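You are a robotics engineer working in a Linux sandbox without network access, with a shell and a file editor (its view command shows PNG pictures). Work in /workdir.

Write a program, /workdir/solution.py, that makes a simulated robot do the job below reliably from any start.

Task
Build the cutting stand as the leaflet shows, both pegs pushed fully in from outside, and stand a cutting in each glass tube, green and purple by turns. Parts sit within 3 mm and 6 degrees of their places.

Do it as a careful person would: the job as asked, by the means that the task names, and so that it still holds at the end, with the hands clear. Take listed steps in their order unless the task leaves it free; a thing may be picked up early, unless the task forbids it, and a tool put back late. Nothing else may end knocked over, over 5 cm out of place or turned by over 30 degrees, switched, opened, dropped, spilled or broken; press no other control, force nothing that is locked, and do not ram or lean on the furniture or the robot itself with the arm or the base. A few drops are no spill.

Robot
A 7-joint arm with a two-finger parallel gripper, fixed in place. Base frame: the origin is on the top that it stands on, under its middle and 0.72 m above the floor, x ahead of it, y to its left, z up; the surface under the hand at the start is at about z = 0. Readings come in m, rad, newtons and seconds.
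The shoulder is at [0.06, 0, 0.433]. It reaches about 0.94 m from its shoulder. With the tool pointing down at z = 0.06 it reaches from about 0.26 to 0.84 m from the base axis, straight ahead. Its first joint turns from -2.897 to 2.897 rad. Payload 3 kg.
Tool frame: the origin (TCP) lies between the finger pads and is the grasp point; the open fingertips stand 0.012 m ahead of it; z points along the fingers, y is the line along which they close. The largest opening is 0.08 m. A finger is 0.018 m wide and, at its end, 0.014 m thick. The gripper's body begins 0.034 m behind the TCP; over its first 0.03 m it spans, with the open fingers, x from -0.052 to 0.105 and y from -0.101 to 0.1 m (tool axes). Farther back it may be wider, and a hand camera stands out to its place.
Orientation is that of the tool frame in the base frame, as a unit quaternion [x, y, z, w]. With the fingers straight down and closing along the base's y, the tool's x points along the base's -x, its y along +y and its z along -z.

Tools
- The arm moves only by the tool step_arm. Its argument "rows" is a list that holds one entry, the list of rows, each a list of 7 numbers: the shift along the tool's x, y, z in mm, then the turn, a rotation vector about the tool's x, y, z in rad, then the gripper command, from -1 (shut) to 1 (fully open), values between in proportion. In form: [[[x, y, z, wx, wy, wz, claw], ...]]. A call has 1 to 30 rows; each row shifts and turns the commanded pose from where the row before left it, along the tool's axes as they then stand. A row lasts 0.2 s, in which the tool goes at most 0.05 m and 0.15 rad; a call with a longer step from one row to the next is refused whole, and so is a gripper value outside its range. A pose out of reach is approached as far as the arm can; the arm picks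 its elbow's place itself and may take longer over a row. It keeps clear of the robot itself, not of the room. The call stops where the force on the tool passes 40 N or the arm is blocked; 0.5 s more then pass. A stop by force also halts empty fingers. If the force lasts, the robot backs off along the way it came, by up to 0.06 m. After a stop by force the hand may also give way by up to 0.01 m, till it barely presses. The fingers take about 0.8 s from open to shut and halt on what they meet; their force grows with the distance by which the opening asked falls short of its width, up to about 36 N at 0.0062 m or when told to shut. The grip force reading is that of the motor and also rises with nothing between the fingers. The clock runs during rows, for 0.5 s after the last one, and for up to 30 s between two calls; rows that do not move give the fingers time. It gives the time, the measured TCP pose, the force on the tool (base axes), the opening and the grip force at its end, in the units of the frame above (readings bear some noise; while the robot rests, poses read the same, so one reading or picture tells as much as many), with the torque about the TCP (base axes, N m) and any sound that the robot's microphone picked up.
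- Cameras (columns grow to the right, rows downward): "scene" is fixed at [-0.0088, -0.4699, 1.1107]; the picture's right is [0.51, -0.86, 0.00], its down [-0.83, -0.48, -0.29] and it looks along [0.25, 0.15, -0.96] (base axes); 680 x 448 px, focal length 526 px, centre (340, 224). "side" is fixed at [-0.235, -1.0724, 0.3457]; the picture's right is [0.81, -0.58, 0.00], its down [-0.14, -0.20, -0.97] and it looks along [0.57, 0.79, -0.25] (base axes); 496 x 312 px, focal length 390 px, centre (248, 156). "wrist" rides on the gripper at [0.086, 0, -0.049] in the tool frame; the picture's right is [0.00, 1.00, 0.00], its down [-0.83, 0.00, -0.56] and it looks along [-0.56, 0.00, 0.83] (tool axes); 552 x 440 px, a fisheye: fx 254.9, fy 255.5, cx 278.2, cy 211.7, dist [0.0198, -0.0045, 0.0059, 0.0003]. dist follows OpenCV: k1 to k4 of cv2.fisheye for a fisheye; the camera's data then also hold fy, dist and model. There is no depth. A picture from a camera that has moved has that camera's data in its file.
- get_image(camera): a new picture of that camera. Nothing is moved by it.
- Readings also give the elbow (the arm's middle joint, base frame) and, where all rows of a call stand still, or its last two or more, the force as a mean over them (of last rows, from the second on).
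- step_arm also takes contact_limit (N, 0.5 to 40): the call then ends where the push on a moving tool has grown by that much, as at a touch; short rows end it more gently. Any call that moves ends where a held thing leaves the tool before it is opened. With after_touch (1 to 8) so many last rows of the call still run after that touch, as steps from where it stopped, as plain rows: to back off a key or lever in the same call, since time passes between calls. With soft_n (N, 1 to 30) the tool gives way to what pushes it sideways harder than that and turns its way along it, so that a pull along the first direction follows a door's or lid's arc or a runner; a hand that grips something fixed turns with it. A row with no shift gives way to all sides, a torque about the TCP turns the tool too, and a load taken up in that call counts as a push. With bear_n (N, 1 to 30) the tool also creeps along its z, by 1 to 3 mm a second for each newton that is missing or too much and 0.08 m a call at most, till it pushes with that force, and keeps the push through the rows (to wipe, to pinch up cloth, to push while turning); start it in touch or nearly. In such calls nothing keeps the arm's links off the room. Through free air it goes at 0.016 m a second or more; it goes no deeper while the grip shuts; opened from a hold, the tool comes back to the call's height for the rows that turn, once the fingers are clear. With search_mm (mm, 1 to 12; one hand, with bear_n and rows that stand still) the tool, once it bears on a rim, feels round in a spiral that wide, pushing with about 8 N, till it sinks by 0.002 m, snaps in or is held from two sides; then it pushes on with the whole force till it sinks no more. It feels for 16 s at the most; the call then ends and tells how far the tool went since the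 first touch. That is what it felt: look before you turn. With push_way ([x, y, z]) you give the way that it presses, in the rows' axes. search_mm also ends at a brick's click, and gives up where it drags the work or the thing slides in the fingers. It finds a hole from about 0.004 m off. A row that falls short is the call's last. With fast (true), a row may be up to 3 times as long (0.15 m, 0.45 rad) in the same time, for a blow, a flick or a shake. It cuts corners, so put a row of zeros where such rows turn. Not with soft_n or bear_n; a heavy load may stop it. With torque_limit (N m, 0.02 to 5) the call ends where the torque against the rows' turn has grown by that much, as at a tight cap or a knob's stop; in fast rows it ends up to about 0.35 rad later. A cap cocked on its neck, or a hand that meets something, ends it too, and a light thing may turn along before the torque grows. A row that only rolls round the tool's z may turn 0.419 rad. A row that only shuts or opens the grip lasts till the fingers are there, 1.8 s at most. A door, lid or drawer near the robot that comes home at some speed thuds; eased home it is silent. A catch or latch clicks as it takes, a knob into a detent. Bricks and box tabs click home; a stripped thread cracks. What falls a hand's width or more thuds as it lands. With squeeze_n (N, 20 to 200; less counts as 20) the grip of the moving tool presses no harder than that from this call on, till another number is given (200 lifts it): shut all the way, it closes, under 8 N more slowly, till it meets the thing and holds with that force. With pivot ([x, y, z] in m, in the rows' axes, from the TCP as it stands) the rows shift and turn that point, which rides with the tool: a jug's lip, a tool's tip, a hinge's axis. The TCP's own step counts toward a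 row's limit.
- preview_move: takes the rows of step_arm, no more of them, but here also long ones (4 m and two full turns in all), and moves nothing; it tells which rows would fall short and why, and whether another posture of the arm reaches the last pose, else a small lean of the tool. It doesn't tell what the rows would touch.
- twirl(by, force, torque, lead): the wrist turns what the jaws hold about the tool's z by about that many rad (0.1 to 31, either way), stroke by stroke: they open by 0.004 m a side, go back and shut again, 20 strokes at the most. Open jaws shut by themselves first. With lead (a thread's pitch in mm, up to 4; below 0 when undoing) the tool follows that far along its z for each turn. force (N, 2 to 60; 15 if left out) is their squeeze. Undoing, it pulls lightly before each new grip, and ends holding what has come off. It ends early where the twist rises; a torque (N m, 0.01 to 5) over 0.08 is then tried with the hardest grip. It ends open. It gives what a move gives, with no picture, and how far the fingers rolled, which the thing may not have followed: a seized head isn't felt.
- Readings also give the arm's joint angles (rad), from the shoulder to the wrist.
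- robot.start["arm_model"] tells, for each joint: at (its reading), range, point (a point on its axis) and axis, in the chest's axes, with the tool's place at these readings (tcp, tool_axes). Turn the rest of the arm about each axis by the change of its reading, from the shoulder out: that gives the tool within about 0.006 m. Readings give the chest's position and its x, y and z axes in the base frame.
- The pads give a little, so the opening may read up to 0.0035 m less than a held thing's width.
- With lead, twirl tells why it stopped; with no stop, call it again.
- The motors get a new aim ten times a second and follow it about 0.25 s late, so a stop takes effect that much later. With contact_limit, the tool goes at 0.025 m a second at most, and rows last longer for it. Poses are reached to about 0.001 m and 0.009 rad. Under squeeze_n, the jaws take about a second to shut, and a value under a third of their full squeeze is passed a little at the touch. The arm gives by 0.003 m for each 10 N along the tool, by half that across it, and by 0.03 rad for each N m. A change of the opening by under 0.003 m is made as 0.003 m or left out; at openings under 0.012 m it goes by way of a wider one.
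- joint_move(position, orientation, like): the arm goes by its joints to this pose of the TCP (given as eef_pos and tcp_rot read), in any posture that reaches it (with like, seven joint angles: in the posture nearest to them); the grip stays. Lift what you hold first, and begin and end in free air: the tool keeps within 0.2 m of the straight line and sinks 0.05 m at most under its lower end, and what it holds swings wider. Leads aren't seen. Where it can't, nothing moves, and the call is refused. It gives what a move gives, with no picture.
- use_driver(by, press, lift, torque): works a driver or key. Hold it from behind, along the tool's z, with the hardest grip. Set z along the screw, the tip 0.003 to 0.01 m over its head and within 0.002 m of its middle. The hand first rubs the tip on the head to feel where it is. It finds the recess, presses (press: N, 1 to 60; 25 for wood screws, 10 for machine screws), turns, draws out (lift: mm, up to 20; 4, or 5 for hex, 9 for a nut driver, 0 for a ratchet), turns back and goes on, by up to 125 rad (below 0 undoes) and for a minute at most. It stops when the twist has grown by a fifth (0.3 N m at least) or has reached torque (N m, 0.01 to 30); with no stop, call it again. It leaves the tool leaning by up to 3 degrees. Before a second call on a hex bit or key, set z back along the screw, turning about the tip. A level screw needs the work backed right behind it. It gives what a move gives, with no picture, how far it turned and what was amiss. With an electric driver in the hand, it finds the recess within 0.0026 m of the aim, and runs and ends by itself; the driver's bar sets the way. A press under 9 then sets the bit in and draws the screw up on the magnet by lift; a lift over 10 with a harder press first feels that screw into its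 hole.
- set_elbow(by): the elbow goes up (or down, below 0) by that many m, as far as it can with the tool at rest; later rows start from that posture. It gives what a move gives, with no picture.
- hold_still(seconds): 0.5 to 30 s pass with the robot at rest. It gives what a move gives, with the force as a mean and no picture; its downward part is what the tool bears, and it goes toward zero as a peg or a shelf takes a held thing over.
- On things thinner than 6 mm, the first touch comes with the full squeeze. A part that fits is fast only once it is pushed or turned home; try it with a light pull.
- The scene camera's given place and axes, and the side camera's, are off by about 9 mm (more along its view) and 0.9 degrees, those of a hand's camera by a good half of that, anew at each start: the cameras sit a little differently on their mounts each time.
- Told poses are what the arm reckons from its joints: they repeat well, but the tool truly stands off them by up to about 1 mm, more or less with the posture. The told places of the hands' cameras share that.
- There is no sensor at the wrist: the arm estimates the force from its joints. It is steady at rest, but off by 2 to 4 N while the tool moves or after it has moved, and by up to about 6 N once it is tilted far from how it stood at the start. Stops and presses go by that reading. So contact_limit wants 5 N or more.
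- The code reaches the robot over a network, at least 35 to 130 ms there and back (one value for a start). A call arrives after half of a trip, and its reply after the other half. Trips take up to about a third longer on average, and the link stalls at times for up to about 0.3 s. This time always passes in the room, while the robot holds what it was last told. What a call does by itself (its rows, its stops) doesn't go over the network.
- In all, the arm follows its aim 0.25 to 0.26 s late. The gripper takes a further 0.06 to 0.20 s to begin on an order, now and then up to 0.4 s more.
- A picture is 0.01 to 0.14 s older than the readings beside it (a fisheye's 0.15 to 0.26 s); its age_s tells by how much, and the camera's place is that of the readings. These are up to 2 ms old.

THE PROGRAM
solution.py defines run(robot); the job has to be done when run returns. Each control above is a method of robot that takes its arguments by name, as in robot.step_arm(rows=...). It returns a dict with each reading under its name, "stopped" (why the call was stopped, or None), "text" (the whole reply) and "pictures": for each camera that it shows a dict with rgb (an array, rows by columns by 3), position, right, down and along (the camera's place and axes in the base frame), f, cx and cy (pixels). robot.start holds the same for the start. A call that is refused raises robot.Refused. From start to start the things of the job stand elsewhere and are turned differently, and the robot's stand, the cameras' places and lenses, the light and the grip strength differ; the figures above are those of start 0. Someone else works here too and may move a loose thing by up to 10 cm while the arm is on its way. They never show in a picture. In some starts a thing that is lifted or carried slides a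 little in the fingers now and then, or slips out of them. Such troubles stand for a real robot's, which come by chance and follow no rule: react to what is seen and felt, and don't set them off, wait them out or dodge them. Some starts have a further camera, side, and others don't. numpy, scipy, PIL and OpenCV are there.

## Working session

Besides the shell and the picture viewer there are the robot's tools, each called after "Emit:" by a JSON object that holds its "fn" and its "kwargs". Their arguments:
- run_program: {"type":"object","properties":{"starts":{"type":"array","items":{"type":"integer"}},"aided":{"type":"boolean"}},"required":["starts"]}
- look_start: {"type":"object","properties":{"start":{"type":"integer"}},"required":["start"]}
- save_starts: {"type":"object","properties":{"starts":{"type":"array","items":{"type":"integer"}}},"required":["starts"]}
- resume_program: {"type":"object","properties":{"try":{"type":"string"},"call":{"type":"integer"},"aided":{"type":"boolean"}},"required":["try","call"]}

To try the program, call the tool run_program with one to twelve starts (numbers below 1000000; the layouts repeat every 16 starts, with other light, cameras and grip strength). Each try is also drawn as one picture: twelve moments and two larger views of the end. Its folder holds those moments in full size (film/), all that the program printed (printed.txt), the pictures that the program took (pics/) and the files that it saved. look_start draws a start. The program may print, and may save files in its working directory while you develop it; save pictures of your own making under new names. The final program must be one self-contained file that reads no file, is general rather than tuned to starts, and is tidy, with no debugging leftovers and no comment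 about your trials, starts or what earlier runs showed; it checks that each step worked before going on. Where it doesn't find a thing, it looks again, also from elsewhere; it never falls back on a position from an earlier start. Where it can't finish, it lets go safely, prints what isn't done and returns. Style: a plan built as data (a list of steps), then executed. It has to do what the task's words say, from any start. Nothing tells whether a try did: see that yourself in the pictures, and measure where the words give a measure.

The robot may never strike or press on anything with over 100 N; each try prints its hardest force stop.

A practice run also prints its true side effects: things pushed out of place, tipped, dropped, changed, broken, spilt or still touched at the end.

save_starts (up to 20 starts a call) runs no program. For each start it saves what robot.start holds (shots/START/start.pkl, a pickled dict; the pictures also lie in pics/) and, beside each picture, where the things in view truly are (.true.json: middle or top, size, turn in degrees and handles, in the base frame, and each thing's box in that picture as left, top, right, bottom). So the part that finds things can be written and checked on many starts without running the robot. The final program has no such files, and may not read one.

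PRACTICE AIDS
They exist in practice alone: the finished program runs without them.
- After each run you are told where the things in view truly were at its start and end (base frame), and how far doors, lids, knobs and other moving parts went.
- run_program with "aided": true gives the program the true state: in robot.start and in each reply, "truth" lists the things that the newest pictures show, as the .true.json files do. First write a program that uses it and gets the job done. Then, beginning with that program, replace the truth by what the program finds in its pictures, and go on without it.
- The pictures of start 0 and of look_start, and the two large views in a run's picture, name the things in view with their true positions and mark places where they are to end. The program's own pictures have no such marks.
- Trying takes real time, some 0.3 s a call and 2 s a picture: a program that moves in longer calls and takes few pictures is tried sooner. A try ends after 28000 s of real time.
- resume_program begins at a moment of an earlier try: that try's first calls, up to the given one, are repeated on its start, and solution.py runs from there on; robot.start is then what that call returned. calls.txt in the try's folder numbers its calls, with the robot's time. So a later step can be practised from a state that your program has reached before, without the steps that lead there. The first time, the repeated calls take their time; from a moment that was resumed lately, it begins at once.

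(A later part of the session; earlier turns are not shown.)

```bash
cd /workdir && cat src/20_vision*
```

```text
# ---------------------------------------------------------------- pictures

CAMERA = pose([0.086, 0, -0.0489]) @ pose(turn=-34.22 * DEG * EY) @ pose(turn=90 * DEG * EZ)


class Mount:
    """How a camera truly sits, as against what is told of it."""

    def __init__(self):
        self.T = np.eye(4)


class View:
    """One picture, with its camera's pose and lens, and the pose and opening of the hand when it was taken."""

    def __init__(self, picture, mount, tool, opening):
        self.rgb = np.asarray(picture["rgb"])[..., :3].astype(np.float32)
        self.told = frame(picture["position"], picture["along"], np.asarray(picture["right"], float))
        self.mount, self.tool = mount, tool
        self.focal = np.array([picture["f"], picture.get("fy", picture["f"])], float)
        self.centre = np.array([picture["cx"], picture["cy"]], float)
        self.dist = picture["dist"] if picture.get("model") == "fisheye" else None
        self.size = np.array(self.rgb.shape[1::-1])
        on_hand = gap(self.told, tool @ CAMERA)[0] < 0.02
        self.hand = Body("hand", hand_shape(opening, camera=not on_hand))
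        if on_hand:
            self.tool = tool.copy()
            self.tool[:3, :3] = self.told[:3, :3] @ CAMERA[:3, :3].T
            self.told = self.tool @ CAMERA

    def imagined(self, tool):
        """The hand camera's view from another pose of the tool, without a picture."""
        view = copy.copy(self)
        view.tool, view.told = tool, tool @ CAMERA
        return view

    @property
    def T(self):
        return self.told @ self.mount.T

    @property
    def eye(self):
        return self.T[:3, 3]

    def _bend(self, angle):
        return np.polyval(list(self.dist[::-1]) + [1], np.minimum(angle, 1.3) ** 2)

    def project(self, points):
        T = self.T
        c = (points - T[:3, 3]) @ T[:3, :3]
        if self.dist is None:
            return self.centre + self.focal * c[..., :2] / np.maximum(c[..., 2:], 1e-6)
        off = np.maximum(np.hypot(c[..., :1], c[..., 1:2]), 1e-9)
        angle = np.arctan2(off, c[..., 2:])
        return self.centre + self.focal * c[..., :2] * (angle * self._bend(angle) / off)

    def rays(self, pixels):
        """Directions in the base frame."""
        p = (np.asarray(pixels, float) - self.centre) / self.focal
        if self.dist is None:
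            return unit(np.concatenate([p, np.ones_like(p[..., :1])], -1)) @ self.T[:3, :3].T
        off = np.maximum(np.linalg.norm(p, axis=-1, keepdims=True), 1e-9)
        angle = off
        for _ in range(6):
            angle = off / self._bend(angle)
        return np.concatenate([p * np.sin(angle) / off, np.cos(angle)], -1) @ self.T[:3, :3].T

    def on_level(self, pixels, height):
        rays = self.rays(pixels)
        return self.eye + rays * ((height - self.eye[2]) / np.minimum(rays[..., 2:], -1e-3))

    def inside(self, pixels, border=4):
        ok = ((pixels > border) & (pixels < self.size - 1 - border)).all(-1)
        if self.dist is not None:
            ok &= np.linalg.norm(pixels - self.centre, axis=-1) < self.size[0] / 2 - 6 - border
        return ok

    def shows(self, points, bodies):
        """Which points are in the picture and not behind the hand or one of these bodies."""
        seen = self.inside(self.project(points))
        for body in [self.hand] + [b for b in bodies if b.shape.opaque]:
            if seen.any():
                back = inv(body.at(self.tool))
                seen[seen] = ~body.shape.hides(carry(back, self.eye), carry(back, points[seen]))
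        return seen

    def edges(self, body, bodies):
        """The pieces of a body's edges that should show among these bodies, in the base frame."""
        T = body.at(self.tool)
        points, outward = body.shape.edges(carry(inv(T), self.eye))
        probes = carry(T, points[:, ::2] + 0.4 * MM * outward[:, None])
        points = carry(T, points)[self.shows(probes.reshape(-1, 3), bodies).reshape(-1, 3).all(1)]
        pixels = self.project(points[:, [0, -1]])
        return points[np.linalg.norm(pixels[:, 1] - pixels[:, 0], axis=-1) > 1.2]


def sample(image, pixels):
    flat = pixels.reshape(-1, 2).astype(np.float32)
    padded = np.resize(flat, (len(flat) // 1024 + 1, 1024, 2))
    values = cv2.remap(image, padded, None, cv2.INTER_LINEAR, borderMode=cv2.BORDER_REPLICATE)
    return values.reshape((-1,) + image.shape[2:])[:len(flat)].reshape(pixels.shape[:-1] + image.shape[2:])


def edge_map(rgb, blur):
    """Edges as doubled-angle vectors of a length up to one, whichever side is the brighter."""
    smooth = cv2.GaussianBlur(rgb, (0, 0), 0.7)
    gx, gy = (cv2.Sobel(smooth, cv2.CV_32F, dx, 1 - dx, scale=1 / 8) for dx in (1, 0))
    xx, yy, xy = (gx * gx).sum(-1), (gy * gy).sum(-1), (gx * gy).sum(-1)
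    faint = 1.5 + 0.035 * cv2.GaussianBlur(smooth.mean(-1), (0, 0), 3)
    power = np.maximum(xx + yy, 0.8 * cv2.dilate(xx + yy, np.ones((3, 3), np.uint8)))
    return cv2.GaussianBlur(np.dstack([xx - yy, 2 * xy]) / (power + faint ** 2)[..., None], (0, 0), blur)


def doubled(tangent):
    """The doubled-angle vector of the normal to this direction."""
    t = unit(tangent)
    return np.stack([t[..., 1] ** 2 - t[..., 0] ** 2, -2 * t[..., 0] * t[..., 1]], -1)


def thinned(items, most):
    return items[np.linspace(0, len(items) - 1, min(most, len(items))).astype(int)]


def sweep(body, changes, views, bodies):
    """How well a body and its riders match the edges in the views after each of these small changes of its pose."""
    total, count = np.zeros(len(changes)), 0
    for view in views:
        pieces = thinned(np.concatenate([view.edges(b, bodies) for b in bodies if body in b.chain()]), 120)
        if not len(pieces):
            continue
        ends, T = view.project(pieces[:, [0, -1]]), body.at(view.tool)
        moves = T @ changes @ inv(T)
        pixels = view.project(pieces[:, 2] @ moves[:, :3, :3].transpose(0, 2, 1) + moves[:, None, :3, 3])
        match = (sample(edge_map(view.rgb, 1.5), pixels) * doubled(ends[:, 1] - ends[:, 0])).sum(-1)
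        total += (match * view.inside(pixels)).sum(1)
        count += len(pieces)
    return total / max(count, 1)


def scan(members, rests, centre, reach, yaws, views, cell, count=4):
    """The likeliest poses of a group of bodies, the first of which carries the rest, anywhere near a centre.

    rests are the ways in which it may lie, each tried at these yaws and at every cell within reach.
    """
    root, kept = members[0], members[0].T
    middle = np.array([centre[0], centre[1], 0.0])
    size, pad = int(reach / cell), int(0.27 / cell) if len(members) > 1 else int(1.3 * root.shape.radius() / cell) + 2
    across = np.arange(-size - pad, size + pad + 1) * cell
    ground = middle + np.stack(np.broadcast_arrays(across[None, :], across[:, None], 0.0), -1)

    @functools.lru_cache(None)
    def field(view, level):
        pixels = view.project(ground + level * 2 * cell * EZ)
        return cv2.split(edge_map(sample(view.rgb, pixels), 0.7) * view.inside(pixels, 6)[..., None])

    @functools.lru_cache(None)
    def outline(view, rest, sector):
        root.put(pose(middle, sector * 30 * DEG * EZ) @ rests[rest])
        pieces = np.concatenate([view.edges(member, members) for member in members])
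        return carry(inv(root.at()), thinned(pieces, 130)[:, ::2])

    found = []
    for rest, yaw in itertools.product(range(len(rests)), yaws):
        T, total, used = pose(middle, yaw * EZ) @ rests[rest], np.zeros((2 * size + 1,) * 2, np.float32), 0
        for view in views:
            pieces = carry(T, outline(view, rest, round(yaw / (30 * DEG))))
            levels = np.round(pieces[:, 1, 2] / (2 * cell))
            sight = pieces - view.eye
            flat = view.eye + sight * ((levels[:, None] * 2 * cell - view.eye[2]) / sight[..., 2])[..., None]
            corners = np.round((flat[:, 1, :2] - middle[:2]) / cell).astype(int).clip(-pad, pad) + pad
            for level, (x, y), normal in zip(levels, corners, doubled(flat[:, 2, :2] - flat[:, 0, :2])):
                for plane, share in zip(field(view, int(level)), normal):
                    cv2.scaleAdd(plane[y:y + 2 * size + 1, x:x + 2 * size + 1], share, total, total)
            used += len(pieces)
        for _ in range(count):
            _, best, _, (x, y) = cv2.minMaxLoc(total)
            found.append((best / (used + 10), moved(T, [(x - size) * cell, (y - size) * cell, 0])))
            cv2.circle(total, (x, y), int(0.015 / cell), -1.0, -1)
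    root.T, best = kept, []
    for score, T in sorted(found, key=lambda entry: -entry[0]):
        if len(best) < count and all(gap(T, other)[0] > 0.012 or gap(T, other)[1] > 0.5 for _, other in best):
            best.append((score, T))
    return best


def find_edges(view, points, reach):
    """Looks across each piece of edge; gives its normal, and the offsets and strengths of the best steps."""
    pixels = view.project(points)
    normal = unit(np.gradient(pixels, axis=1))[..., ::-1] * [-1, 1]
    offsets = np.arange(-reach - 1.5, reach + 1.6, 0.5)
    profile = sample(view.rgb, pixels[:, :, None] + offsets[:, None] * normal[:, :, None]).mean(1)
    profile = (profile[:, :-2] + 2 * profile[:, 1:-1] + profile[:, 2:]) / 4
    slope = np.linalg.norm(profile[:, 2:] - profile[:, :-2], axis=-1)
    slope /= 1.5 + 0.035 * profile.mean((1, 2))[:, None]
    left, middle, right = slope[:, :-2], slope[:, 1:-1], slope[:, 2:]
    peak = np.where((middle > left) & (middle >= right), middle, 0)
    where = offsets[3:-3] + 0.25 * (left - right) / np.minimum(left - 2 * middle + right, -1e-6)
    best = np.argsort(-peak, 1)[:, :3]
    peak, where = np.take_along_axis(peak, best, 1), np.take_along_axis(where, best, 1)
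    strength = peak ** 2 / (1 + peak ** 2) * np.sqrt(peak / np.maximum(peak[:, :1], 1e-6))
    return normal[:, 2], np.where(peak > 0, where, 0), strength


def crowded(view, points):
    """Pieces that lie so close beside another that the two blur into one."""
    pixels = view.project(points[:, ::2])
    along, length = unit(pixels[:, 2] - pixels[:, 0]), np.linalg.norm(pixels[:, 2] - pixels[:, 0], axis=-1)
    apart = pixels[None, :, 1] - pixels[:, None, 1]
    across = np.abs(apart[..., 0] * along[:, None, 1] - apart[..., 1] * along[:, None, 0])
    beside = np.abs((apart * along[:, None]).sum(-1)) < 0.7 * length[:, None]
    return (beside & (np.abs(along @ along.T) > 0.9) & (across > 0.6) & (across < 2.8)).any(1)


def spread(shift, turn):
    """Six numbers from shifts in mm and turns in degrees, each one number or three."""
    return np.concatenate([np.broadcast_to(shift, 3) * MM, np.broadcast_to(turn, 3) * DEG])


Match = collections.namedtuple("Match", "share count")


def fit(views, free, bodies, reach=(6, 3, 2)):
    """Moves bodies, with those that ride on them, till their edges lie on the edges in the views.

    free lists (body or mount, expected T, spread), the spread as six numbers in its own axes. Gives for each body
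    that was moved the share of its pieces of edge that were found, and how many of them should show.
    """
    things = [thing for thing, _, _ in free]
    shown = [body for body in bodies if any(link in things for link in body.chain())]
    stiffness = np.concatenate([wide ** -2.0 for _, _, wide in free])
    found = {body: Match(0.0, 0) for body in shown}
    for width in reach:
        rows = []
        for view, (owner, body) in itertools.product(views, enumerate(shown)):
            points = view.edges(body, bodies)
            if not len(points):
                continue
            normal, where, strength = find_edges(view, points, width)
            middle = points[:, 2]
            pull = ((view.project(middle[:, None] + 1e-5 * np.eye(3)) - view.project(middle)[:, None])
                    * normal[:, None]).sum(-1) / 1e-5
            J = np.zeros((len(points), len(things), 6))
            for index, thing in enumerate(things):
                if thing is view.mount or thing in body.chain():
                    T, sign = (view.T, -1) if thing is view.mount else (thing.at(view.tool), 1)
                    own = sign * pull @ T[:3, :3]
                    J[:, index] = np.hstack([own, np.cross(carry(inv(T), middle), own)])
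            trust = np.where(crowded(view, points), 0.15, 1.0)
            rows.append((J.reshape(len(points), -1), where, strength, trust, np.full(len(points), owner)))
        if not rows:
            break
        J, offsets, strengths, trust, owners = (np.concatenate(column) for column in zip(*rows))
        astray = np.concatenate([twist(inv(expected) @ thing.T) for thing, expected, _ in free])
        change = np.zeros(len(stiffness))
        for scale in np.geomspace(max(width / 2, 0.6), max(width / 6, 0.5), 6):
            vote = strengths / (1 + ((offsets - (J @ change)[:, None]) / scale) ** 2) ** 2
            weight = trust * vote.max(1) / max(scale, 0.7) ** 2
            aim = np.take_along_axis(offsets, vote.argmax(1)[:, None], 1)[:, 0]
            change = np.linalg.solve((J.T * weight) @ J + np.diag(stiffness), J.T @ (weight * aim) - stiffness * astray)
        for thing, (shift, turn) in zip(things, change.reshape(-1, 2, 3)):
            thing.T = thing.T @ pose(shift, turn)
        hit = (strengths * (np.abs(offsets - (J @ change)[:, None]) < 1.0)).max(1)
        for owner, body in enumerate(shown):
            mine = trust * (owners == owner)
            found[body] = Match(float(mine @ hit / max(mine.sum(), 1)), int(mine.sum()))
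    return found


def pooled(found):
    count = sum(match.count for match in found.values())
    return Match(sum(match.share * match.count for match in found.values()) / max(count, 1), count)


def mixes(shifts, turns):
    """Every mix of shifts (mm) along the three axes and turns (degrees) about them, the small ones first."""
    x = np.array(list(itertools.product(*map(np.atleast_1d, shifts + turns))), float)
    x = x[np.argsort(((x / np.maximum(np.abs(x).max(0), 1e-9)) ** 2).sum(1), kind="stable")]
    return pose(x[:, :3] * MM, x[:, 3:] * DEG)


def track(body, expected, wide, jumps, views, bodies, riders=()):
    """Measures a body that is either near its expected pose or has made one of these jumps from there.

    riders are further entries for fit. Gives the match, and whether it has jumped.
    """
    things = [body] + [thing for thing, _, _ in riders]
    before = [thing.T for thing in things]
    jump = jumps[np.argmax(sweep(body, jumps, views, bodies) * np.linspace(1, 0.85, len(jumps)))]
    trials = []
    for change, looser, handicap in ((np.eye(4), 1, 0), (jump, 3, 0.1)):
        for thing, T in zip(things, [before[0] @ change] + before[1:]):
            thing.T = T
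        match = pooled(fit(views, [(body, expected @ change, looser * wide), *riders], bodies, (4, 3, 2, 2)))
        trials.append((match.share * match.count / (match.count + 3) - handicap, match, [thing.T for thing in things]))
    jumped = trials[1][0] > trials[0][0]
    _, match, poses = trials[int(jumped)]
    for thing, T in zip(things, poses):
        thing.T = T
    return match, jumped
```

```bash
cd /workdir && cat src/25_plants* src/30_reach* src/40_arm*
```

```text
# ---------------------------------------------------------------- cuttings in pictures

LEAVES = np.array([(0, 8, 134), (0, 14, 137), (0, 20, 139), (0, 26, 139), (0, 30, 139), (5, 14, 137), (-5, 14, 137),
                   (3, 22, 139), (-3, 22, 139), (6, -2, 146), (11, -3.5, 149), (0, 6, 153), (0, 0, 142), (0, 0, 150)]) * MM
LEAVES = np.concatenate([LEAVES, LEAVES * [-1, -1, 1]])
SPINE = np.outer(np.arange(1.5, 128, 4), EZ) * MM
BARE = np.array([(0, 0, -7), (0, 0, -4), (0, 0, -1.5), (0, 0, 166)]) * MM     # just past its two ends
HALO = Shape().solid([-6, -6, -4], [6, 6, 130]).solid([-15, -37, 125], [15, 37, 147]).solid([-19, -16, 140], [19, 16, 163])
PRINTED_PLANTS = Shape().solid([25, -1, 22], [178, 1, 70])
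MIDDLE = pose(STEM_LENGTH / 2 * MM * EZ)
OTHER = {"green": "purple", "purple": "green"}


def broad(image, size):
    """The image without its bright features narrower than this."""
    return cv2.morphologyEx(image, cv2.MORPH_OPEN, cv2.getStructuringElement(cv2.MORPH_ELLIPSE, (size | 1, size | 1)))


@functools.lru_cache(32)
def tint(view, colour):
    """How green or how purple each pixel is, from 0 to 1."""
    red, green, blue = cv2.split(cv2.GaussianBlur(view.rgb, (0, 0), 0.6) + 8)
    sign, most = (1, 0.12) if colour == "green" else (-1, 0.05)
    lead = sign * (3 * green - 1.5 * (red + blue)) / (red + green + blue)
    return np.clip((lead - broad(cv2.medianBlur(lead, 5), 15).clip(-0.06, most) - 0.07) / 0.2, 0, 1)


def tinted(view, colour, points, bodies):
    """Which points show in this colour, and which show at all: plants of the other colour hide them too."""
    pixels = view.project(points)
    hit = sample(cv2.dilate(tint(view, colour), np.ones((3, 3), np.uint8)), pixels) > 0.4
    shown = view.shows(points, bodies) & (hit | (sample(tint(view, OTHER[colour]), pixels) < 0.3))
    return hit & shown, shown


def likeness(cutting, changes, views):
    """How much the views show of a cutting after each of these changes of its pose, summed over its points."""
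    total = np.zeros(len(changes))
    for view in views:
        poses, image = cutting.at(view.tool) @ changes, tint(view, cutting.colour)
        spine, leaves, bare = (points @ poses[:, :3, :3].transpose(0, 2, 1) + poses[:, None, :3, 3]
                               for points in (SPINE, LEAVES, BARE))
        side = STEM_RADIUS * MM * unit(np.cross(poses[:, None, :3, 2], spine - view.eye))
        marks = [(leaves, 0.8), (bare, -0.7)] + [(spine + k * side, weight) for k, weight in
                                                 ((-2.1, -0.25), (-0.45, 0.5), (0.45, 0.5), (2.1, -0.25))]
        for points, weight in marks:
            pixels = view.project(points)
            total += weight * (sample(image, pixels) * view.inside(pixels, 0)).sum(1)
    return total


def fit_cutting(cutting, views, bodies, wide, about=MIDDLE):
    """Moves a cutting to where the views show it; wide tells how far off it may be, in the axes of about."""
    draw = np.random.default_rng(0)
    mean, scatter = np.zeros(6), np.diag(wide)
    for _ in range(14):
        tries = mean + draw.normal(size=(140, 6)) @ scatter.T
        changes = about @ pose(tries[:, :3], tries[:, 3:]) @ inv(about)
        best = tries[np.argsort(0.15 * ((tries / wide) ** 2).sum(1) - likeness(cutting, changes, views))[:20]]
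        scatter = np.linalg.cholesky(0.7 * (best - mean).T @ (best - mean) / len(best) + 0.3 * scatter @ scatter.T)
        mean = best.mean(0)
    cutting.T = cutting.T @ about @ pose(mean[:3], mean[3:]) @ inv(about)
    points = np.concatenate([SPINE, LEAVES[::2]])
    hits, shown = np.sum([tinted(v, cutting.colour, carry(cutting.at(v.tool), points), bodies) for v in views], (0, 2))
    return Match(hits / max(shown, 1), int(shown))


def stem_points(colour, views, bodies, centre, reach):
    """Points within reach of a centre where the views agree on a thin thing of this colour, and which views do."""
    points, stems = [], []
    page = inv(next(body for body in bodies if body.name == "leaflet").T)
    for view in views:
        distance, image = np.linalg.norm(centre - view.eye), tint(view, colour)
        thin = image - broad(image, int(3 + 3 * STEM_RADIUS * MM * view.focal[0] / max(distance - 0.08, 0.06)))
        pixels = np.argwhere(thin > 0.2)[:, ::-1]
        printed = PRINTED_PLANTS.hides(carry(page, view.eye), carry(page, view.eye + 2 * view.rays(pixels)))
        thin[tuple(pixels[printed].T[::-1])] = 0
        stems.append(cv2.dilate(thin, np.ones((2, 2), np.uint8)))
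        pixels = np.argwhere(thin > 0.45)[:, ::-1]
        pixels = thinned(pixels[view.inside(pixels)], 2500)
        along = np.arange(max(distance - reach, 0.05), distance + reach, 0.003)
        cloud = (view.eye + view.rays(pixels)[:, None] * along[:, None]).reshape(-1, 3)
        points.append(cloud[(np.abs(cloud[:, 2] - 0.09) < 0.092) & (np.linalg.norm(cloud - centre, axis=1) < reach)])
    points = np.unique(np.round(np.concatenate(points) / 0.002), axis=0) * 0.002
    hits = np.array([sample(thin, view.project(points)) > 0.35 for view, thin in zip(views, stems)])
    points, hits = points[hits.sum(0) >= 2], hits[:, hits.sum(0) >= 2]
    coloured, shown = np.stack([tinted(view, colour, points, bodies) for view in views], 1)
    likely = ((hits & shown).sum(0) >= 2) & (coloured.sum(0) >= 0.74 * shown.sum(0))
    return points[likely], (hits & shown)[:, likely].T


def stem_through(points, votes):
    """A pose whose z axis runs along the best straight row among the points, with its origin in the row's middle."""
    a, b = points[np.random.default_rng(len(points)).choice(len(points), (2, 6000), p=votes ** 3 / sum(votes ** 3))]
    apart = np.abs(np.linalg.norm(b - a, axis=1) - 0.085) < 0.055
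    points, votes = thinned(points, 3000), thinned(votes, 3000)
    most, best = 24, None
    for start, end in zip(a[apart][:700], b[apart]):
        offsets = points - (start + end) / 2
        along = offsets @ unit(end - start)
        near = ((offsets ** 2).sum(1) - along ** 2 < 0.0025 ** 2) & (np.abs(along) < 0.1)
        filled = np.zeros(41)
        np.maximum.at(filled, np.round(along[near] / 0.005).astype(int) + 20, votes[near])
        if filled.sum() > most:
            most, best = filled.sum(), points[near]
    if best is None:
        return None
    axes = np.linalg.svd(best - best.mean(0), full_matrices=False)[2]
    return frame(best.mean(0) + axes[0] * np.percentile((best - best.mean(0)) @ axes[0], [0, 100]).mean(), axes[0], axes[1])


def find_cuttings(colour, views, bodies, centre, reach, likely=()):
    """The cuttings of a colour that the views show near a centre; likely are poses to try first."""
    (points, hits), found, likely = stem_points(colour, views, bodies, centre, reach), [], list(likely)
    rolls = pose(turn=np.outer(np.arange(0, 180, 20) * DEG, EZ))
    slides = np.concatenate([pose(turn=flip * np.pi * EX) @ pose(shift * MM * EZ) @ inv(MIDDLE) @ rolls
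                             for flip in (0, 1) for shift in range(-52, 53, 4)])
    for _ in range(len(likely) + 8):
        if likely:
            line, ways = likely.pop(0), [rolls]
        else:
            line = stem_through(points, hits.sum(1)) if len(points) > 10 else None
            ways = [slides, np.concatenate([pose(shift * MM * EZ) @ rolls for shift in range(-16, 17, 2)])]
            if line is None:
                break
        cutting = Body(f"{colour} cutting", cutting_shape(), line, kind="cutting", colour=colour)
        for changes in ways:
            cutting.T = cutting.T @ changes[likeness(cutting, changes, views).argmax()]
            match = fit_cutting(cutting, views, bodies, spread([1.2, 1.2, 2], [1.5, 1.5, 10]))
        own = np.linalg.norm(carry(inv(cutting.T), points)[:, :2], axis=1) < 0.003
        if match.share > 0.78 and match.count > 20 * len(views) and own.sum() > 20:
            found.append(cutting)
            back = inv(cutting.T)
            for index, view in enumerate(views):
                hits[:, index] &= ~HALO.hides(carry(back, view.eye), carry(back, 3 * points - 2 * view.eye))
        left = (hits.sum(1) >= 2) & (np.linalg.norm(carry(inv(line), points)[:, :2], axis=1) > 0.004)
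        points, hits = points[left], hits[left]
    return found


# ---------------------------------------------------------------- the arm's geometry

SHOULDER = np.array([0.06, 0.0, 0.433])
UPPER_ARM, FOREARM = np.array([0.0825, 0, 0.316]), np.array([-0.0825, 0, 0.384])
WRIST_OFFSET, HAND_LENGTH = 0.088, 0.207
Q_LOW = np.array([-2.862, -1.727, -2.862, 0.105, -2.862, -0.575, -3.647])
Q_HIGH = np.array([2.862, 1.727, 2.862, 3.036, 2.862, 3.124, 2.076])
# Balls that cover the links: link, place in its axes, radius (mm).
BALLS = np.array([
    [0, 0, 0, -170, 62], [0, 0, -25, -100, 66], [0, 0, -62, -30, 66], [0, 0, -66, 0, 64],
    [1, 0, 66, 0, 64], [1, 0, 62, 30, 66], [1, 0, 25, 100, 66], [1, 0, 0, 160, 62],
    [2, -82, 0, -100, 62], [2, -50, 25, -55, 64], [2, 0, 56, 0, 58],
    [3, 0, -56, 0, 58], [3, -50, -25, 55, 64], [3, -82, 0, 100, 62],
    [4, 0, 0, -235, 60], [4, 0, 42, -185, 54], [4, 0, 76, -135, 40], [4, 0, 84, -85, 40], [4, 0, 76, -40, 46],
    [4, 0, 70, 0, 54],
    [5, 0, 5, 0, 56], [5, -44, 0, -5, 58], [5, -88, 0, -10, 54], [5, -88, 0, 40, 50]])
BALL_LINK, BALL_AT, BALL_RADIUS = BALLS[:, 0], BALLS[:, 1:4] * MM, BALLS[:, 4] * MM


def about(axis, angle):
    """Rotation matrices about one of the three axes."""
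    R = np.zeros(np.shape(angle) + (3, 3))
    i, j = (axis + 1) % 3, (axis + 2) % 3
    R[..., axis, axis] = 1
    R[..., i, i] = R[..., j, j] = np.cos(angle)
    R[..., j, i], R[..., i, j] = np.sin(angle), -np.sin(angle)
    return R


def wrap(angle, middle=0.0):
    return (angle - middle + np.pi) % (2 * np.pi) - np.pi + middle


def forward(q):
    """The tool's pose and the middles of the balls, for a stack of postures."""
    turns = [about(2, q[..., 0])]
    for joint in range(1, 7):
        turns.append(turns[-1] @ about(1 if joint % 2 else 2, q[..., joint]))
    elbow = SHOULDER + turns[2] @ UPPER_ARM
    wrist = elbow + turns[3] @ FOREARM
    tool = pose(wrist - WRIST_OFFSET * turns[5][..., 0] + HAND_LENGTH * turns[6][..., 2])
    tool[..., :3, :3] = turns[6]
    origins = [SHOULDER, SHOULDER, elbow, elbow, wrist, wrist]
    return tool, np.stack([origins[link] + turns[link] @ at for link, at in zip(BALL_LINK, BALL_AT)], -2)


def postures(T, last=np.linspace(Q_LOW[6] + 0.02, Q_HIGH[6] - 0.02, 100)):
    """The postures that reach a pose of the tool, at these angles of the last joint."""
    R6 = T[:3, :3] @ about(2, -last)
    span = T[:3, 3] - HAND_LENGTH * T[:3, 2] + WRIST_OFFSET * R6[..., 0] - SHOULDER
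    a, b = np.linalg.norm(UPPER_ARM), np.linalg.norm(FOREARM)
    straight = np.arctan2(UPPER_ARM[0], UPPER_ARM[2]) - np.arctan2(FOREARM[0], FOREARM[2])
    found = []
    with np.errstate(invalid="ignore"):
        q4 = straight + np.arccos(((span ** 2).sum(-1) - a * a - b * b) / (2 * a * b))
        span4 = UPPER_ARM @ about(1, q4) + FOREARM
        span6 = np.einsum("nji,nj->ni", R6, span)
        swing = np.arccos(span4[:, 2] / np.hypot(span6[:, 0], span6[:, 2]))
        for side in (1, -1):
            q6 = wrap(np.arctan2(-span6[:, 0], span6[:, 2]) + side * swing, 1.27)
            span5 = np.einsum("nij,nj->ni", about(1, q6), span6)
            q5 = wrap(np.arctan2(span4[:, 1], span4[:, 0]) - np.arctan2(span5[:, 1], span5[:, 0]))
            R3 = R6 @ about(1, -q6) @ about(2, -q5) @ about(1, -q4)
            for lean in (1, -1):
                q1 = np.arctan2(lean * R3[:, 1, 2], lean * R3[:, 0, 2])
                q3 = np.arctan2(lean * R3[:, 2, 1], -lean * R3[:, 2, 0])
                found.append(np.stack([q1, lean * np.arccos(R3[:, 2, 2].clip(-1, 1)), q3, q4, q5, q6, last], -1))
        q = np.concatenate(found)
        return q[((q > Q_LOW) & (q < Q_HIGH)).all(-1)]


def strain(q):
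    """How awkward postures are: near a joint's limit, stretched out, or twisted away from elbow-up."""
    spare = np.minimum(q - Q_LOW, Q_HIGH - q)
    spare[..., 3] = np.minimum(3 * (Q_HIGH[3] - q[..., 3]), q[..., 3] - 0.6)
    return (8 * (np.maximum(0.4 - spare, 0) ** 2).sum(-1) + 0.25 * q[..., 2] ** 2 + 0.12 * q[..., 4] ** 2
            + 0.4 * np.maximum(np.abs(q[..., 0]) - 2.0, 0))


def follow(q, poses):
    """The posture q and those that follow it along these poses; None where the arm can't go on smoothly."""
    path = [q]
    for T in poses:
        options = postures(T, q[6] + np.linspace(-0.5, 0.5, 41))
        jump = np.linalg.norm(options - q, axis=-1)
        if not len(options) or jump.min() > 0.9:
            return None
        q = options[np.argmin(jump + 0.3 * strain(options))]
        path.append(q)


def spare_reach(poses):
    """By how much poses are within reach, by a quick test that passes all that the arm can reach, and some more."""
    span = poses[..., :3, 3] - HAND_LENGTH * poses[..., :3, 2] - SHOULDER
    along = (span * poses[..., :3, 2]).sum(-1)
    across = np.sqrt(np.maximum((span ** 2).sum(-1) - along ** 2, 0))
    return np.minimum(0.718 - np.hypot(along, across - WRIST_OFFSET), np.hypot(along, across + WRIST_OFFSET) - 0.22)


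def line_up(corners, shift=0.012, turn=0.1):
    """Poses close together along the straight ways from each of these poses to the next."""
    poses = [corners[0][None]]
    for A, B in zip(corners, corners[1:]):
        distance, angle = gap(A, B)
        count = int(np.ceil(max(distance / shift, angle / turn, 1e-6)))
        poses.append(blend(A, B, np.arange(1, count + 1) / count))
    return np.concatenate(poses)


# ---------------------------------------------------------------- free room

FAR = 0.03      # gaps are measured up to this
ARM_MARGIN, SWING_MARGIN = 0.012, 0.025
LEAST_GAP = {"mounting": 3.0, "leaflet": 4.0, "counter": 8.0, "cutting": -9.0}     # mm; leaves may be brushed


def placed(poses, shape):
    """Middles, axes and half sizes of a shape's blocks at each of these poses."""
    blocks = np.array(shape.blocks)
    middle = np.einsum("kij,mj->kmi", poses[:, :3, :3], blocks[:, :3]) + poses[:, None, :3, 3]
    return (middle.reshape(-1, 3), np.repeat(poses[:, :3, :3], len(blocks), 0), np.tile(blocks[:, 3:], (len(poses), 1)))


def block_gaps(a, b):
    """At least how far blocks are apart, pair by pair, by their separating axes."""
    (middle_a, axes_a, half_a), (middle_b, axes_b, half_b) = a, b
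    R = axes_a.transpose(0, 2, 1) @ axes_b
    t = np.einsum("nki,nk->ni", axes_a, middle_b - middle_a)
    size, i, j = np.abs(R), [1, 2, 0], [2, 0, 1]
    faces_a = np.abs(t) - half_a - np.einsum("nij,nj->ni", size, half_b)
    faces_b = np.abs(np.einsum("nij,ni->nj", R, t)) - half_b - np.einsum("nij,ni->nj", size, half_a)
    crossed = (np.abs(t[:, j, None] * R[:, i] - t[:, i, None] * R[:, j])
               - half_a[:, i, None] * size[:, j] - half_a[:, j, None] * size[:, i]
               - half_b[:, None, i] * size[:, :, j] - half_b[:, None, j] * size[:, :, i])
    sine = np.sqrt(np.maximum(1 - R ** 2, 1e-9))
    crossed = np.where(sine > 0.05, crossed / sine, -1).reshape(-1, 9)
    return np.hstack([faces_a, faces_b, crossed]).max(1)


def ball_gaps(middles, radii, blocks):
    """Gaps between balls (..., balls, 3) and blocks, as (..., balls, blocks)."""
    centre, axes, half = blocks
    off = np.abs(np.einsum("...nk,nki->...ni", middles[..., None, :] - centre, axes)) - half
    return np.linalg.norm(np.maximum(off, 0), axis=-1) - radii[:, None]


class Room:
    """The blocks of these bodies, to be kept clear of."""

    def __init__(self, bodies):
        parts = [placed(body.at()[None], body.shape) for body in bodies]
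        self.blocks = tuple(np.concatenate(column) for column in zip(*parts))
        self.extent = np.einsum("nij,nj->ni", np.abs(self.blocks[1]), self.blocks[2])
        self.least = np.array([LEAST_GAP.get(body.kind, 0.7) * MM for body in bodies for _ in body.shape.blocks])

    def gaps(self, poses, shape, far=FAR):
        """For a shape at each of these poses, the gap to each block of the room, up to far."""
        middle, axes, half = placed(poses, shape)
        extent = np.einsum("nij,nj->ni", np.abs(axes), half) + far
        near = np.ones((len(middle), len(self.extent)), bool)
        for axis in range(3):
            near &= np.abs(middle[:, axis, None] - self.blocks[0][:, axis]) < extent[:, axis, None] + self.extent[:, axis]
        mine, theirs = np.nonzero(near)
        gaps = np.full(near.shape, far)
        gaps[mine, theirs] = block_gaps((middle[mine], axes[mine], half[mine]), [c[theirs] for c in self.blocks])
        return gaps.reshape(len(poses), -1, len(self.extent)).min(1).clip(None, far)

    def tightness(self, poses, shape, exempt=None):
        """A cost for each pose that grows as the shape comes near to blocks, and is infinite where it's too near.

        exempt gives for each block a gap that is accepted as it is.
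        """
        chunks = np.array_split(poses, len(poses) // 800 + 1)
        gaps = np.concatenate([self.gaps(chunk, shape, 0.016) for chunk in chunks if len(chunk)] or [self.least[None][:0]])
        if exempt is not None:
            gaps[gaps >= exempt] = FAR
        cost = np.where(self.least < 0, 0.25 * (1 - gaps / 0.004).clip(0) ** 2, (1 - (gaps - self.least) / 0.007).clip(0) ** 2)
        return np.where((gaps < self.least).any(1), np.inf, cost.sum(1))

    def gap(self, poses, shape):
        return self.gaps(poses, shape).min(1)

    def arm_gap(self, q, loads):
        """For a stack of postures, the least gap round the arm's links: to the room, to each other and to the loads.

        loads lists the shapes that go with the tool, each with its pose in the tool's axes.
        """
        tool, balls = forward(q)
        column, inner, outer, wrist = BALL_LINK <= 1, BALL_LINK <= 2, BALL_LINK >= 2, BALL_LINK >= 4
        apart = np.linalg.norm(balls[:, column, None] - balls[:, None, wrist], axis=-1)
        least = (apart - BALL_RADIUS[column, None] - BALL_RADIUS[wrist]).min((1, 2)) + 0.01
        tall = self.blocks[0][:, 2] + self.extent[:, 2] > balls[:, outer, 2].min() - BALL_RADIUS.max() - FAR
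        gaps = ball_gaps(balls[:, outer], BALL_RADIUS[outer], [c[tall] for c in self.blocks])
        least = np.minimum(least, gaps.min((1, 2), initial=FAR))
        for shape, T in loads:
            back = inv(tool @ T)
            local = np.einsum("kij,knj->kni", back[:, :3, :3], balls[:, inner]) + back[:, None, :3, 3]
            least = np.minimum(least, ball_gaps(local, BALL_RADIUS[inner], placed(np.eye(4)[None], shape)).min((1, 2)))
        return least

    def load_gap(self, tools, loads):
        return np.min([self.gap(tools @ T, shape) for shape, T in loads], 0)

    def posture_path(self, corners, loads, near=None):
        """The easiest postures along these poses of the tool that keep clear, with their cost; or (inf, None)."""
        options = postures(corners[0])
        cost = strain(options) + (0 if near is None else 0.12 * np.abs(options - near).sum(-1))
        options, cost = options[np.argsort(cost)], np.sort(cost)
        poses = line_up(corners, 0.05, 0.3)[1:]
        for _ in range(6):
            if not len(options):
                break
            if self.arm_gap(options[:1], loads)[0] > ARM_MARGIN:
                path = follow(options[0], poses)
                if path is not None and self.arm_gap(path, loads).min() > ARM_MARGIN:
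                    return cost[0] - strain(path[0]) + strain(path).max(), path
            other = np.abs(options - options[0]).max(-1) > 0.5
            options, cost = options[other], cost[other]
        return np.inf, None

    def swing_clear(self, a, b, loads):
        """Whether the arm can go straight by its joints from one posture to another."""
        q = np.linspace(a, b, int(np.abs(b - a).max() / 0.035) + 3)
        tools = forward(q)[0]
        places = tools[:, :3, 3]
        share = np.clip((places - places[0]) @ unit(places[-1] - places[0]), 0, np.linalg.norm(places[-1] - places[0]))
        stray = np.linalg.norm(places - places[0] - share[:, None] * unit(places[-1] - places[0]), axis=-1)
        if stray.max() > 0.17 or places[:, 2].min() < places[[0, -1], 2].min() - 0.035:
            return False
        gaps = np.minimum(self.load_gap(tools, loads), self.arm_gap(q, loads))
        gone = np.abs(q - a).max(-1)
        leeway = np.minimum(gaps[0] + 0.05 * gone, gaps[-1] + 0.05 * gone[::-1]) - 0.002
        return bool((gaps >= np.minimum(SWING_MARGIN, leeway)).all())

    def routes(self, start, goal, loads):
        """Lists of postures by which the arm can get from one posture to another, the shortest first."""
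        stops = []
        for q in (start, goal):
            tool = forward(q)[0]
            for height in (0.06, 0.15, 0.26):
                outward = unit((tool[:3, 3] - SHOULDER) * [1, 1, 0])
                spread_out = np.clip(0.45 - outward @ (tool[:3, 3] - SHOULDER), -height / 2, height / 2)
                path = follow(q, line_up([tool, moved(tool, height * EZ + spread_out * outward)], 0.05)[1:])
                stops += [] if path is None else [path[-1]]
            toward = np.arctan2(*(tool[:3, 3] - SHOULDER)[1::-1]).clip(-2.6, 2.6)
            stops.append(np.array([toward, -0.2, 0, 2.15, 0, 1.19, q[6]]))
        stops += [(a + b) / 2 for a, b in ((stops[0], stops[-2]), (stops[len(stops) // 2 - 1], stops[-1]))]
        nodes = [start, goal] + stops
        length = np.abs(np.array(nodes)[:, None] - nodes).max(-1) + 0.5
        orders = [(0,) + via + (1,) for count in range(5) for via in itertools.permutations(range(2, len(nodes)), count)]
        clear = functools.lru_cache(None)(lambda i, j: self.swing_clear(nodes[i], nodes[j], loads))
        for order in sorted(orders, key=lambda o: sum(length[i, j] for i, j in zip(o, o[1:]))):
            if all(clear(i, j) for i, j in zip(order, order[1:])):
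                yield [nodes[i] for i in order[1:]]


# ---------------------------------------------------------------- driving the arm

WIDEST = 0.08
ROW_TIME = 0.2


class Arm:
    """The robot's controls, in terms of poses in the base frame."""

    def __init__(self, robot):
        self.robot = robot
        self.hand = Body("hand", None)
        self.mounts = collections.defaultdict(Mount)
        self._note(robot.start)
        self.aim = self.T       # the commanded pose, from which the next rows go on
        self.opening = min(self.width, WIDEST)
        self.first = {name: self._view(name, picture) for name, picture in robot.start["pictures"].items()}
        self.at_rest = True

    @property
    def T(self):
        return self.hand.T

    def _note(self, reply):
        self.hand.T = pose(reply["eef_pos"])
        self.hand.T[:3, :3] = Rotation.from_quat(reply["tcp_rot"]).as_matrix()
        self.q, self.stopped = np.array(reply["joint angles"], float), reply.get("stopped")
        self.width, self.squeeze = reply["width"], reply["grasp_force"]
        self.force = np.array(reply["force"], float)  # dev
        self.hand.shape = hand_shape(round(self.width, 3))
        self.at_rest = False

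    def _view(self, camera, picture):
        return View(picture, self.mounts[camera], self.T, round(self.width, 3))

    def _send(self, moves, **options):
        claw = float(np.clip(2 * self.opening / WIDEST - 1, -1, 1))
        rows = [[float(v) for v in move * [1e3, 1e3, 1e3, 1, 1, 1]] + [claw] for move in moves]
        self._note(self.robot.step_arm(rows=[rows], **options))

    def _arrived(self, aim):
        """Notes the commanded pose, unless the tool has stayed far from it."""
        distance, angle = gap(self.T, aim)
        near = distance < 0.005 and angle < 0.04
        self.aim = aim if near else self.T
        return near

    def glide(self, corners, speed=0.06, touch=None, rest=False, **options):
        """Goes straight from pose to pose; touch (N) ends it at a contact. Tells whether it got there."""
        way = [self.aim] + list(corners)
        poses = line_up(way, speed * ROW_TIME, 0.06)
        moves = [twist(move) for move in inv(poses[:-1]) @ poses[1:]] + [np.zeros(6)] * (2 if rest else 0)
        if touch:
            options["contact_limit"] = touch
        for some in np.array_split(np.array(moves), -(-len(moves) // 30)):
            self._send(some, **options)
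            if self.stopped:
                poses = line_up(way, 0.0003, 0.003)
                self._arrived(poses[np.argmin(((poses - self.T)[:, :3] ** 2 @ [0.01, 0.01, 0.01, 1]).sum(1))])
                return False
        self.at_rest = rest
        return self._arrived(way[-1])

    def jaws(self, opening, squeeze=None):
        self.opening = min(opening, WIDEST)
        self._send(np.zeros((3, 6)), **({"squeeze_n": squeeze} if squeeze else {}))
        self.at_rest = True

    def swing(self, q):
        """Goes by its joints to this posture. Tells whether the robot took the order."""
        T = forward(q)[0]
        try:
            self._note(self.robot.joint_move(position=T[:3, 3].tolist(), like=q.tolist(),
                                             orientation=Rotation.from_matrix(T[:3, :3]).as_quat().tolist()))
        except self.robot.Refused:
            return False
        self._arrived(T)
        return True

    def look(self, camera="wrist"):
        if not self.at_rest:
            self._send(np.zeros((1, 6)))
            self.at_rest = True
        view = self._view(camera, self.robot.get_image(camera=camera)["pictures"][camera])
        self.hand.T = view.tool
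        return view
```

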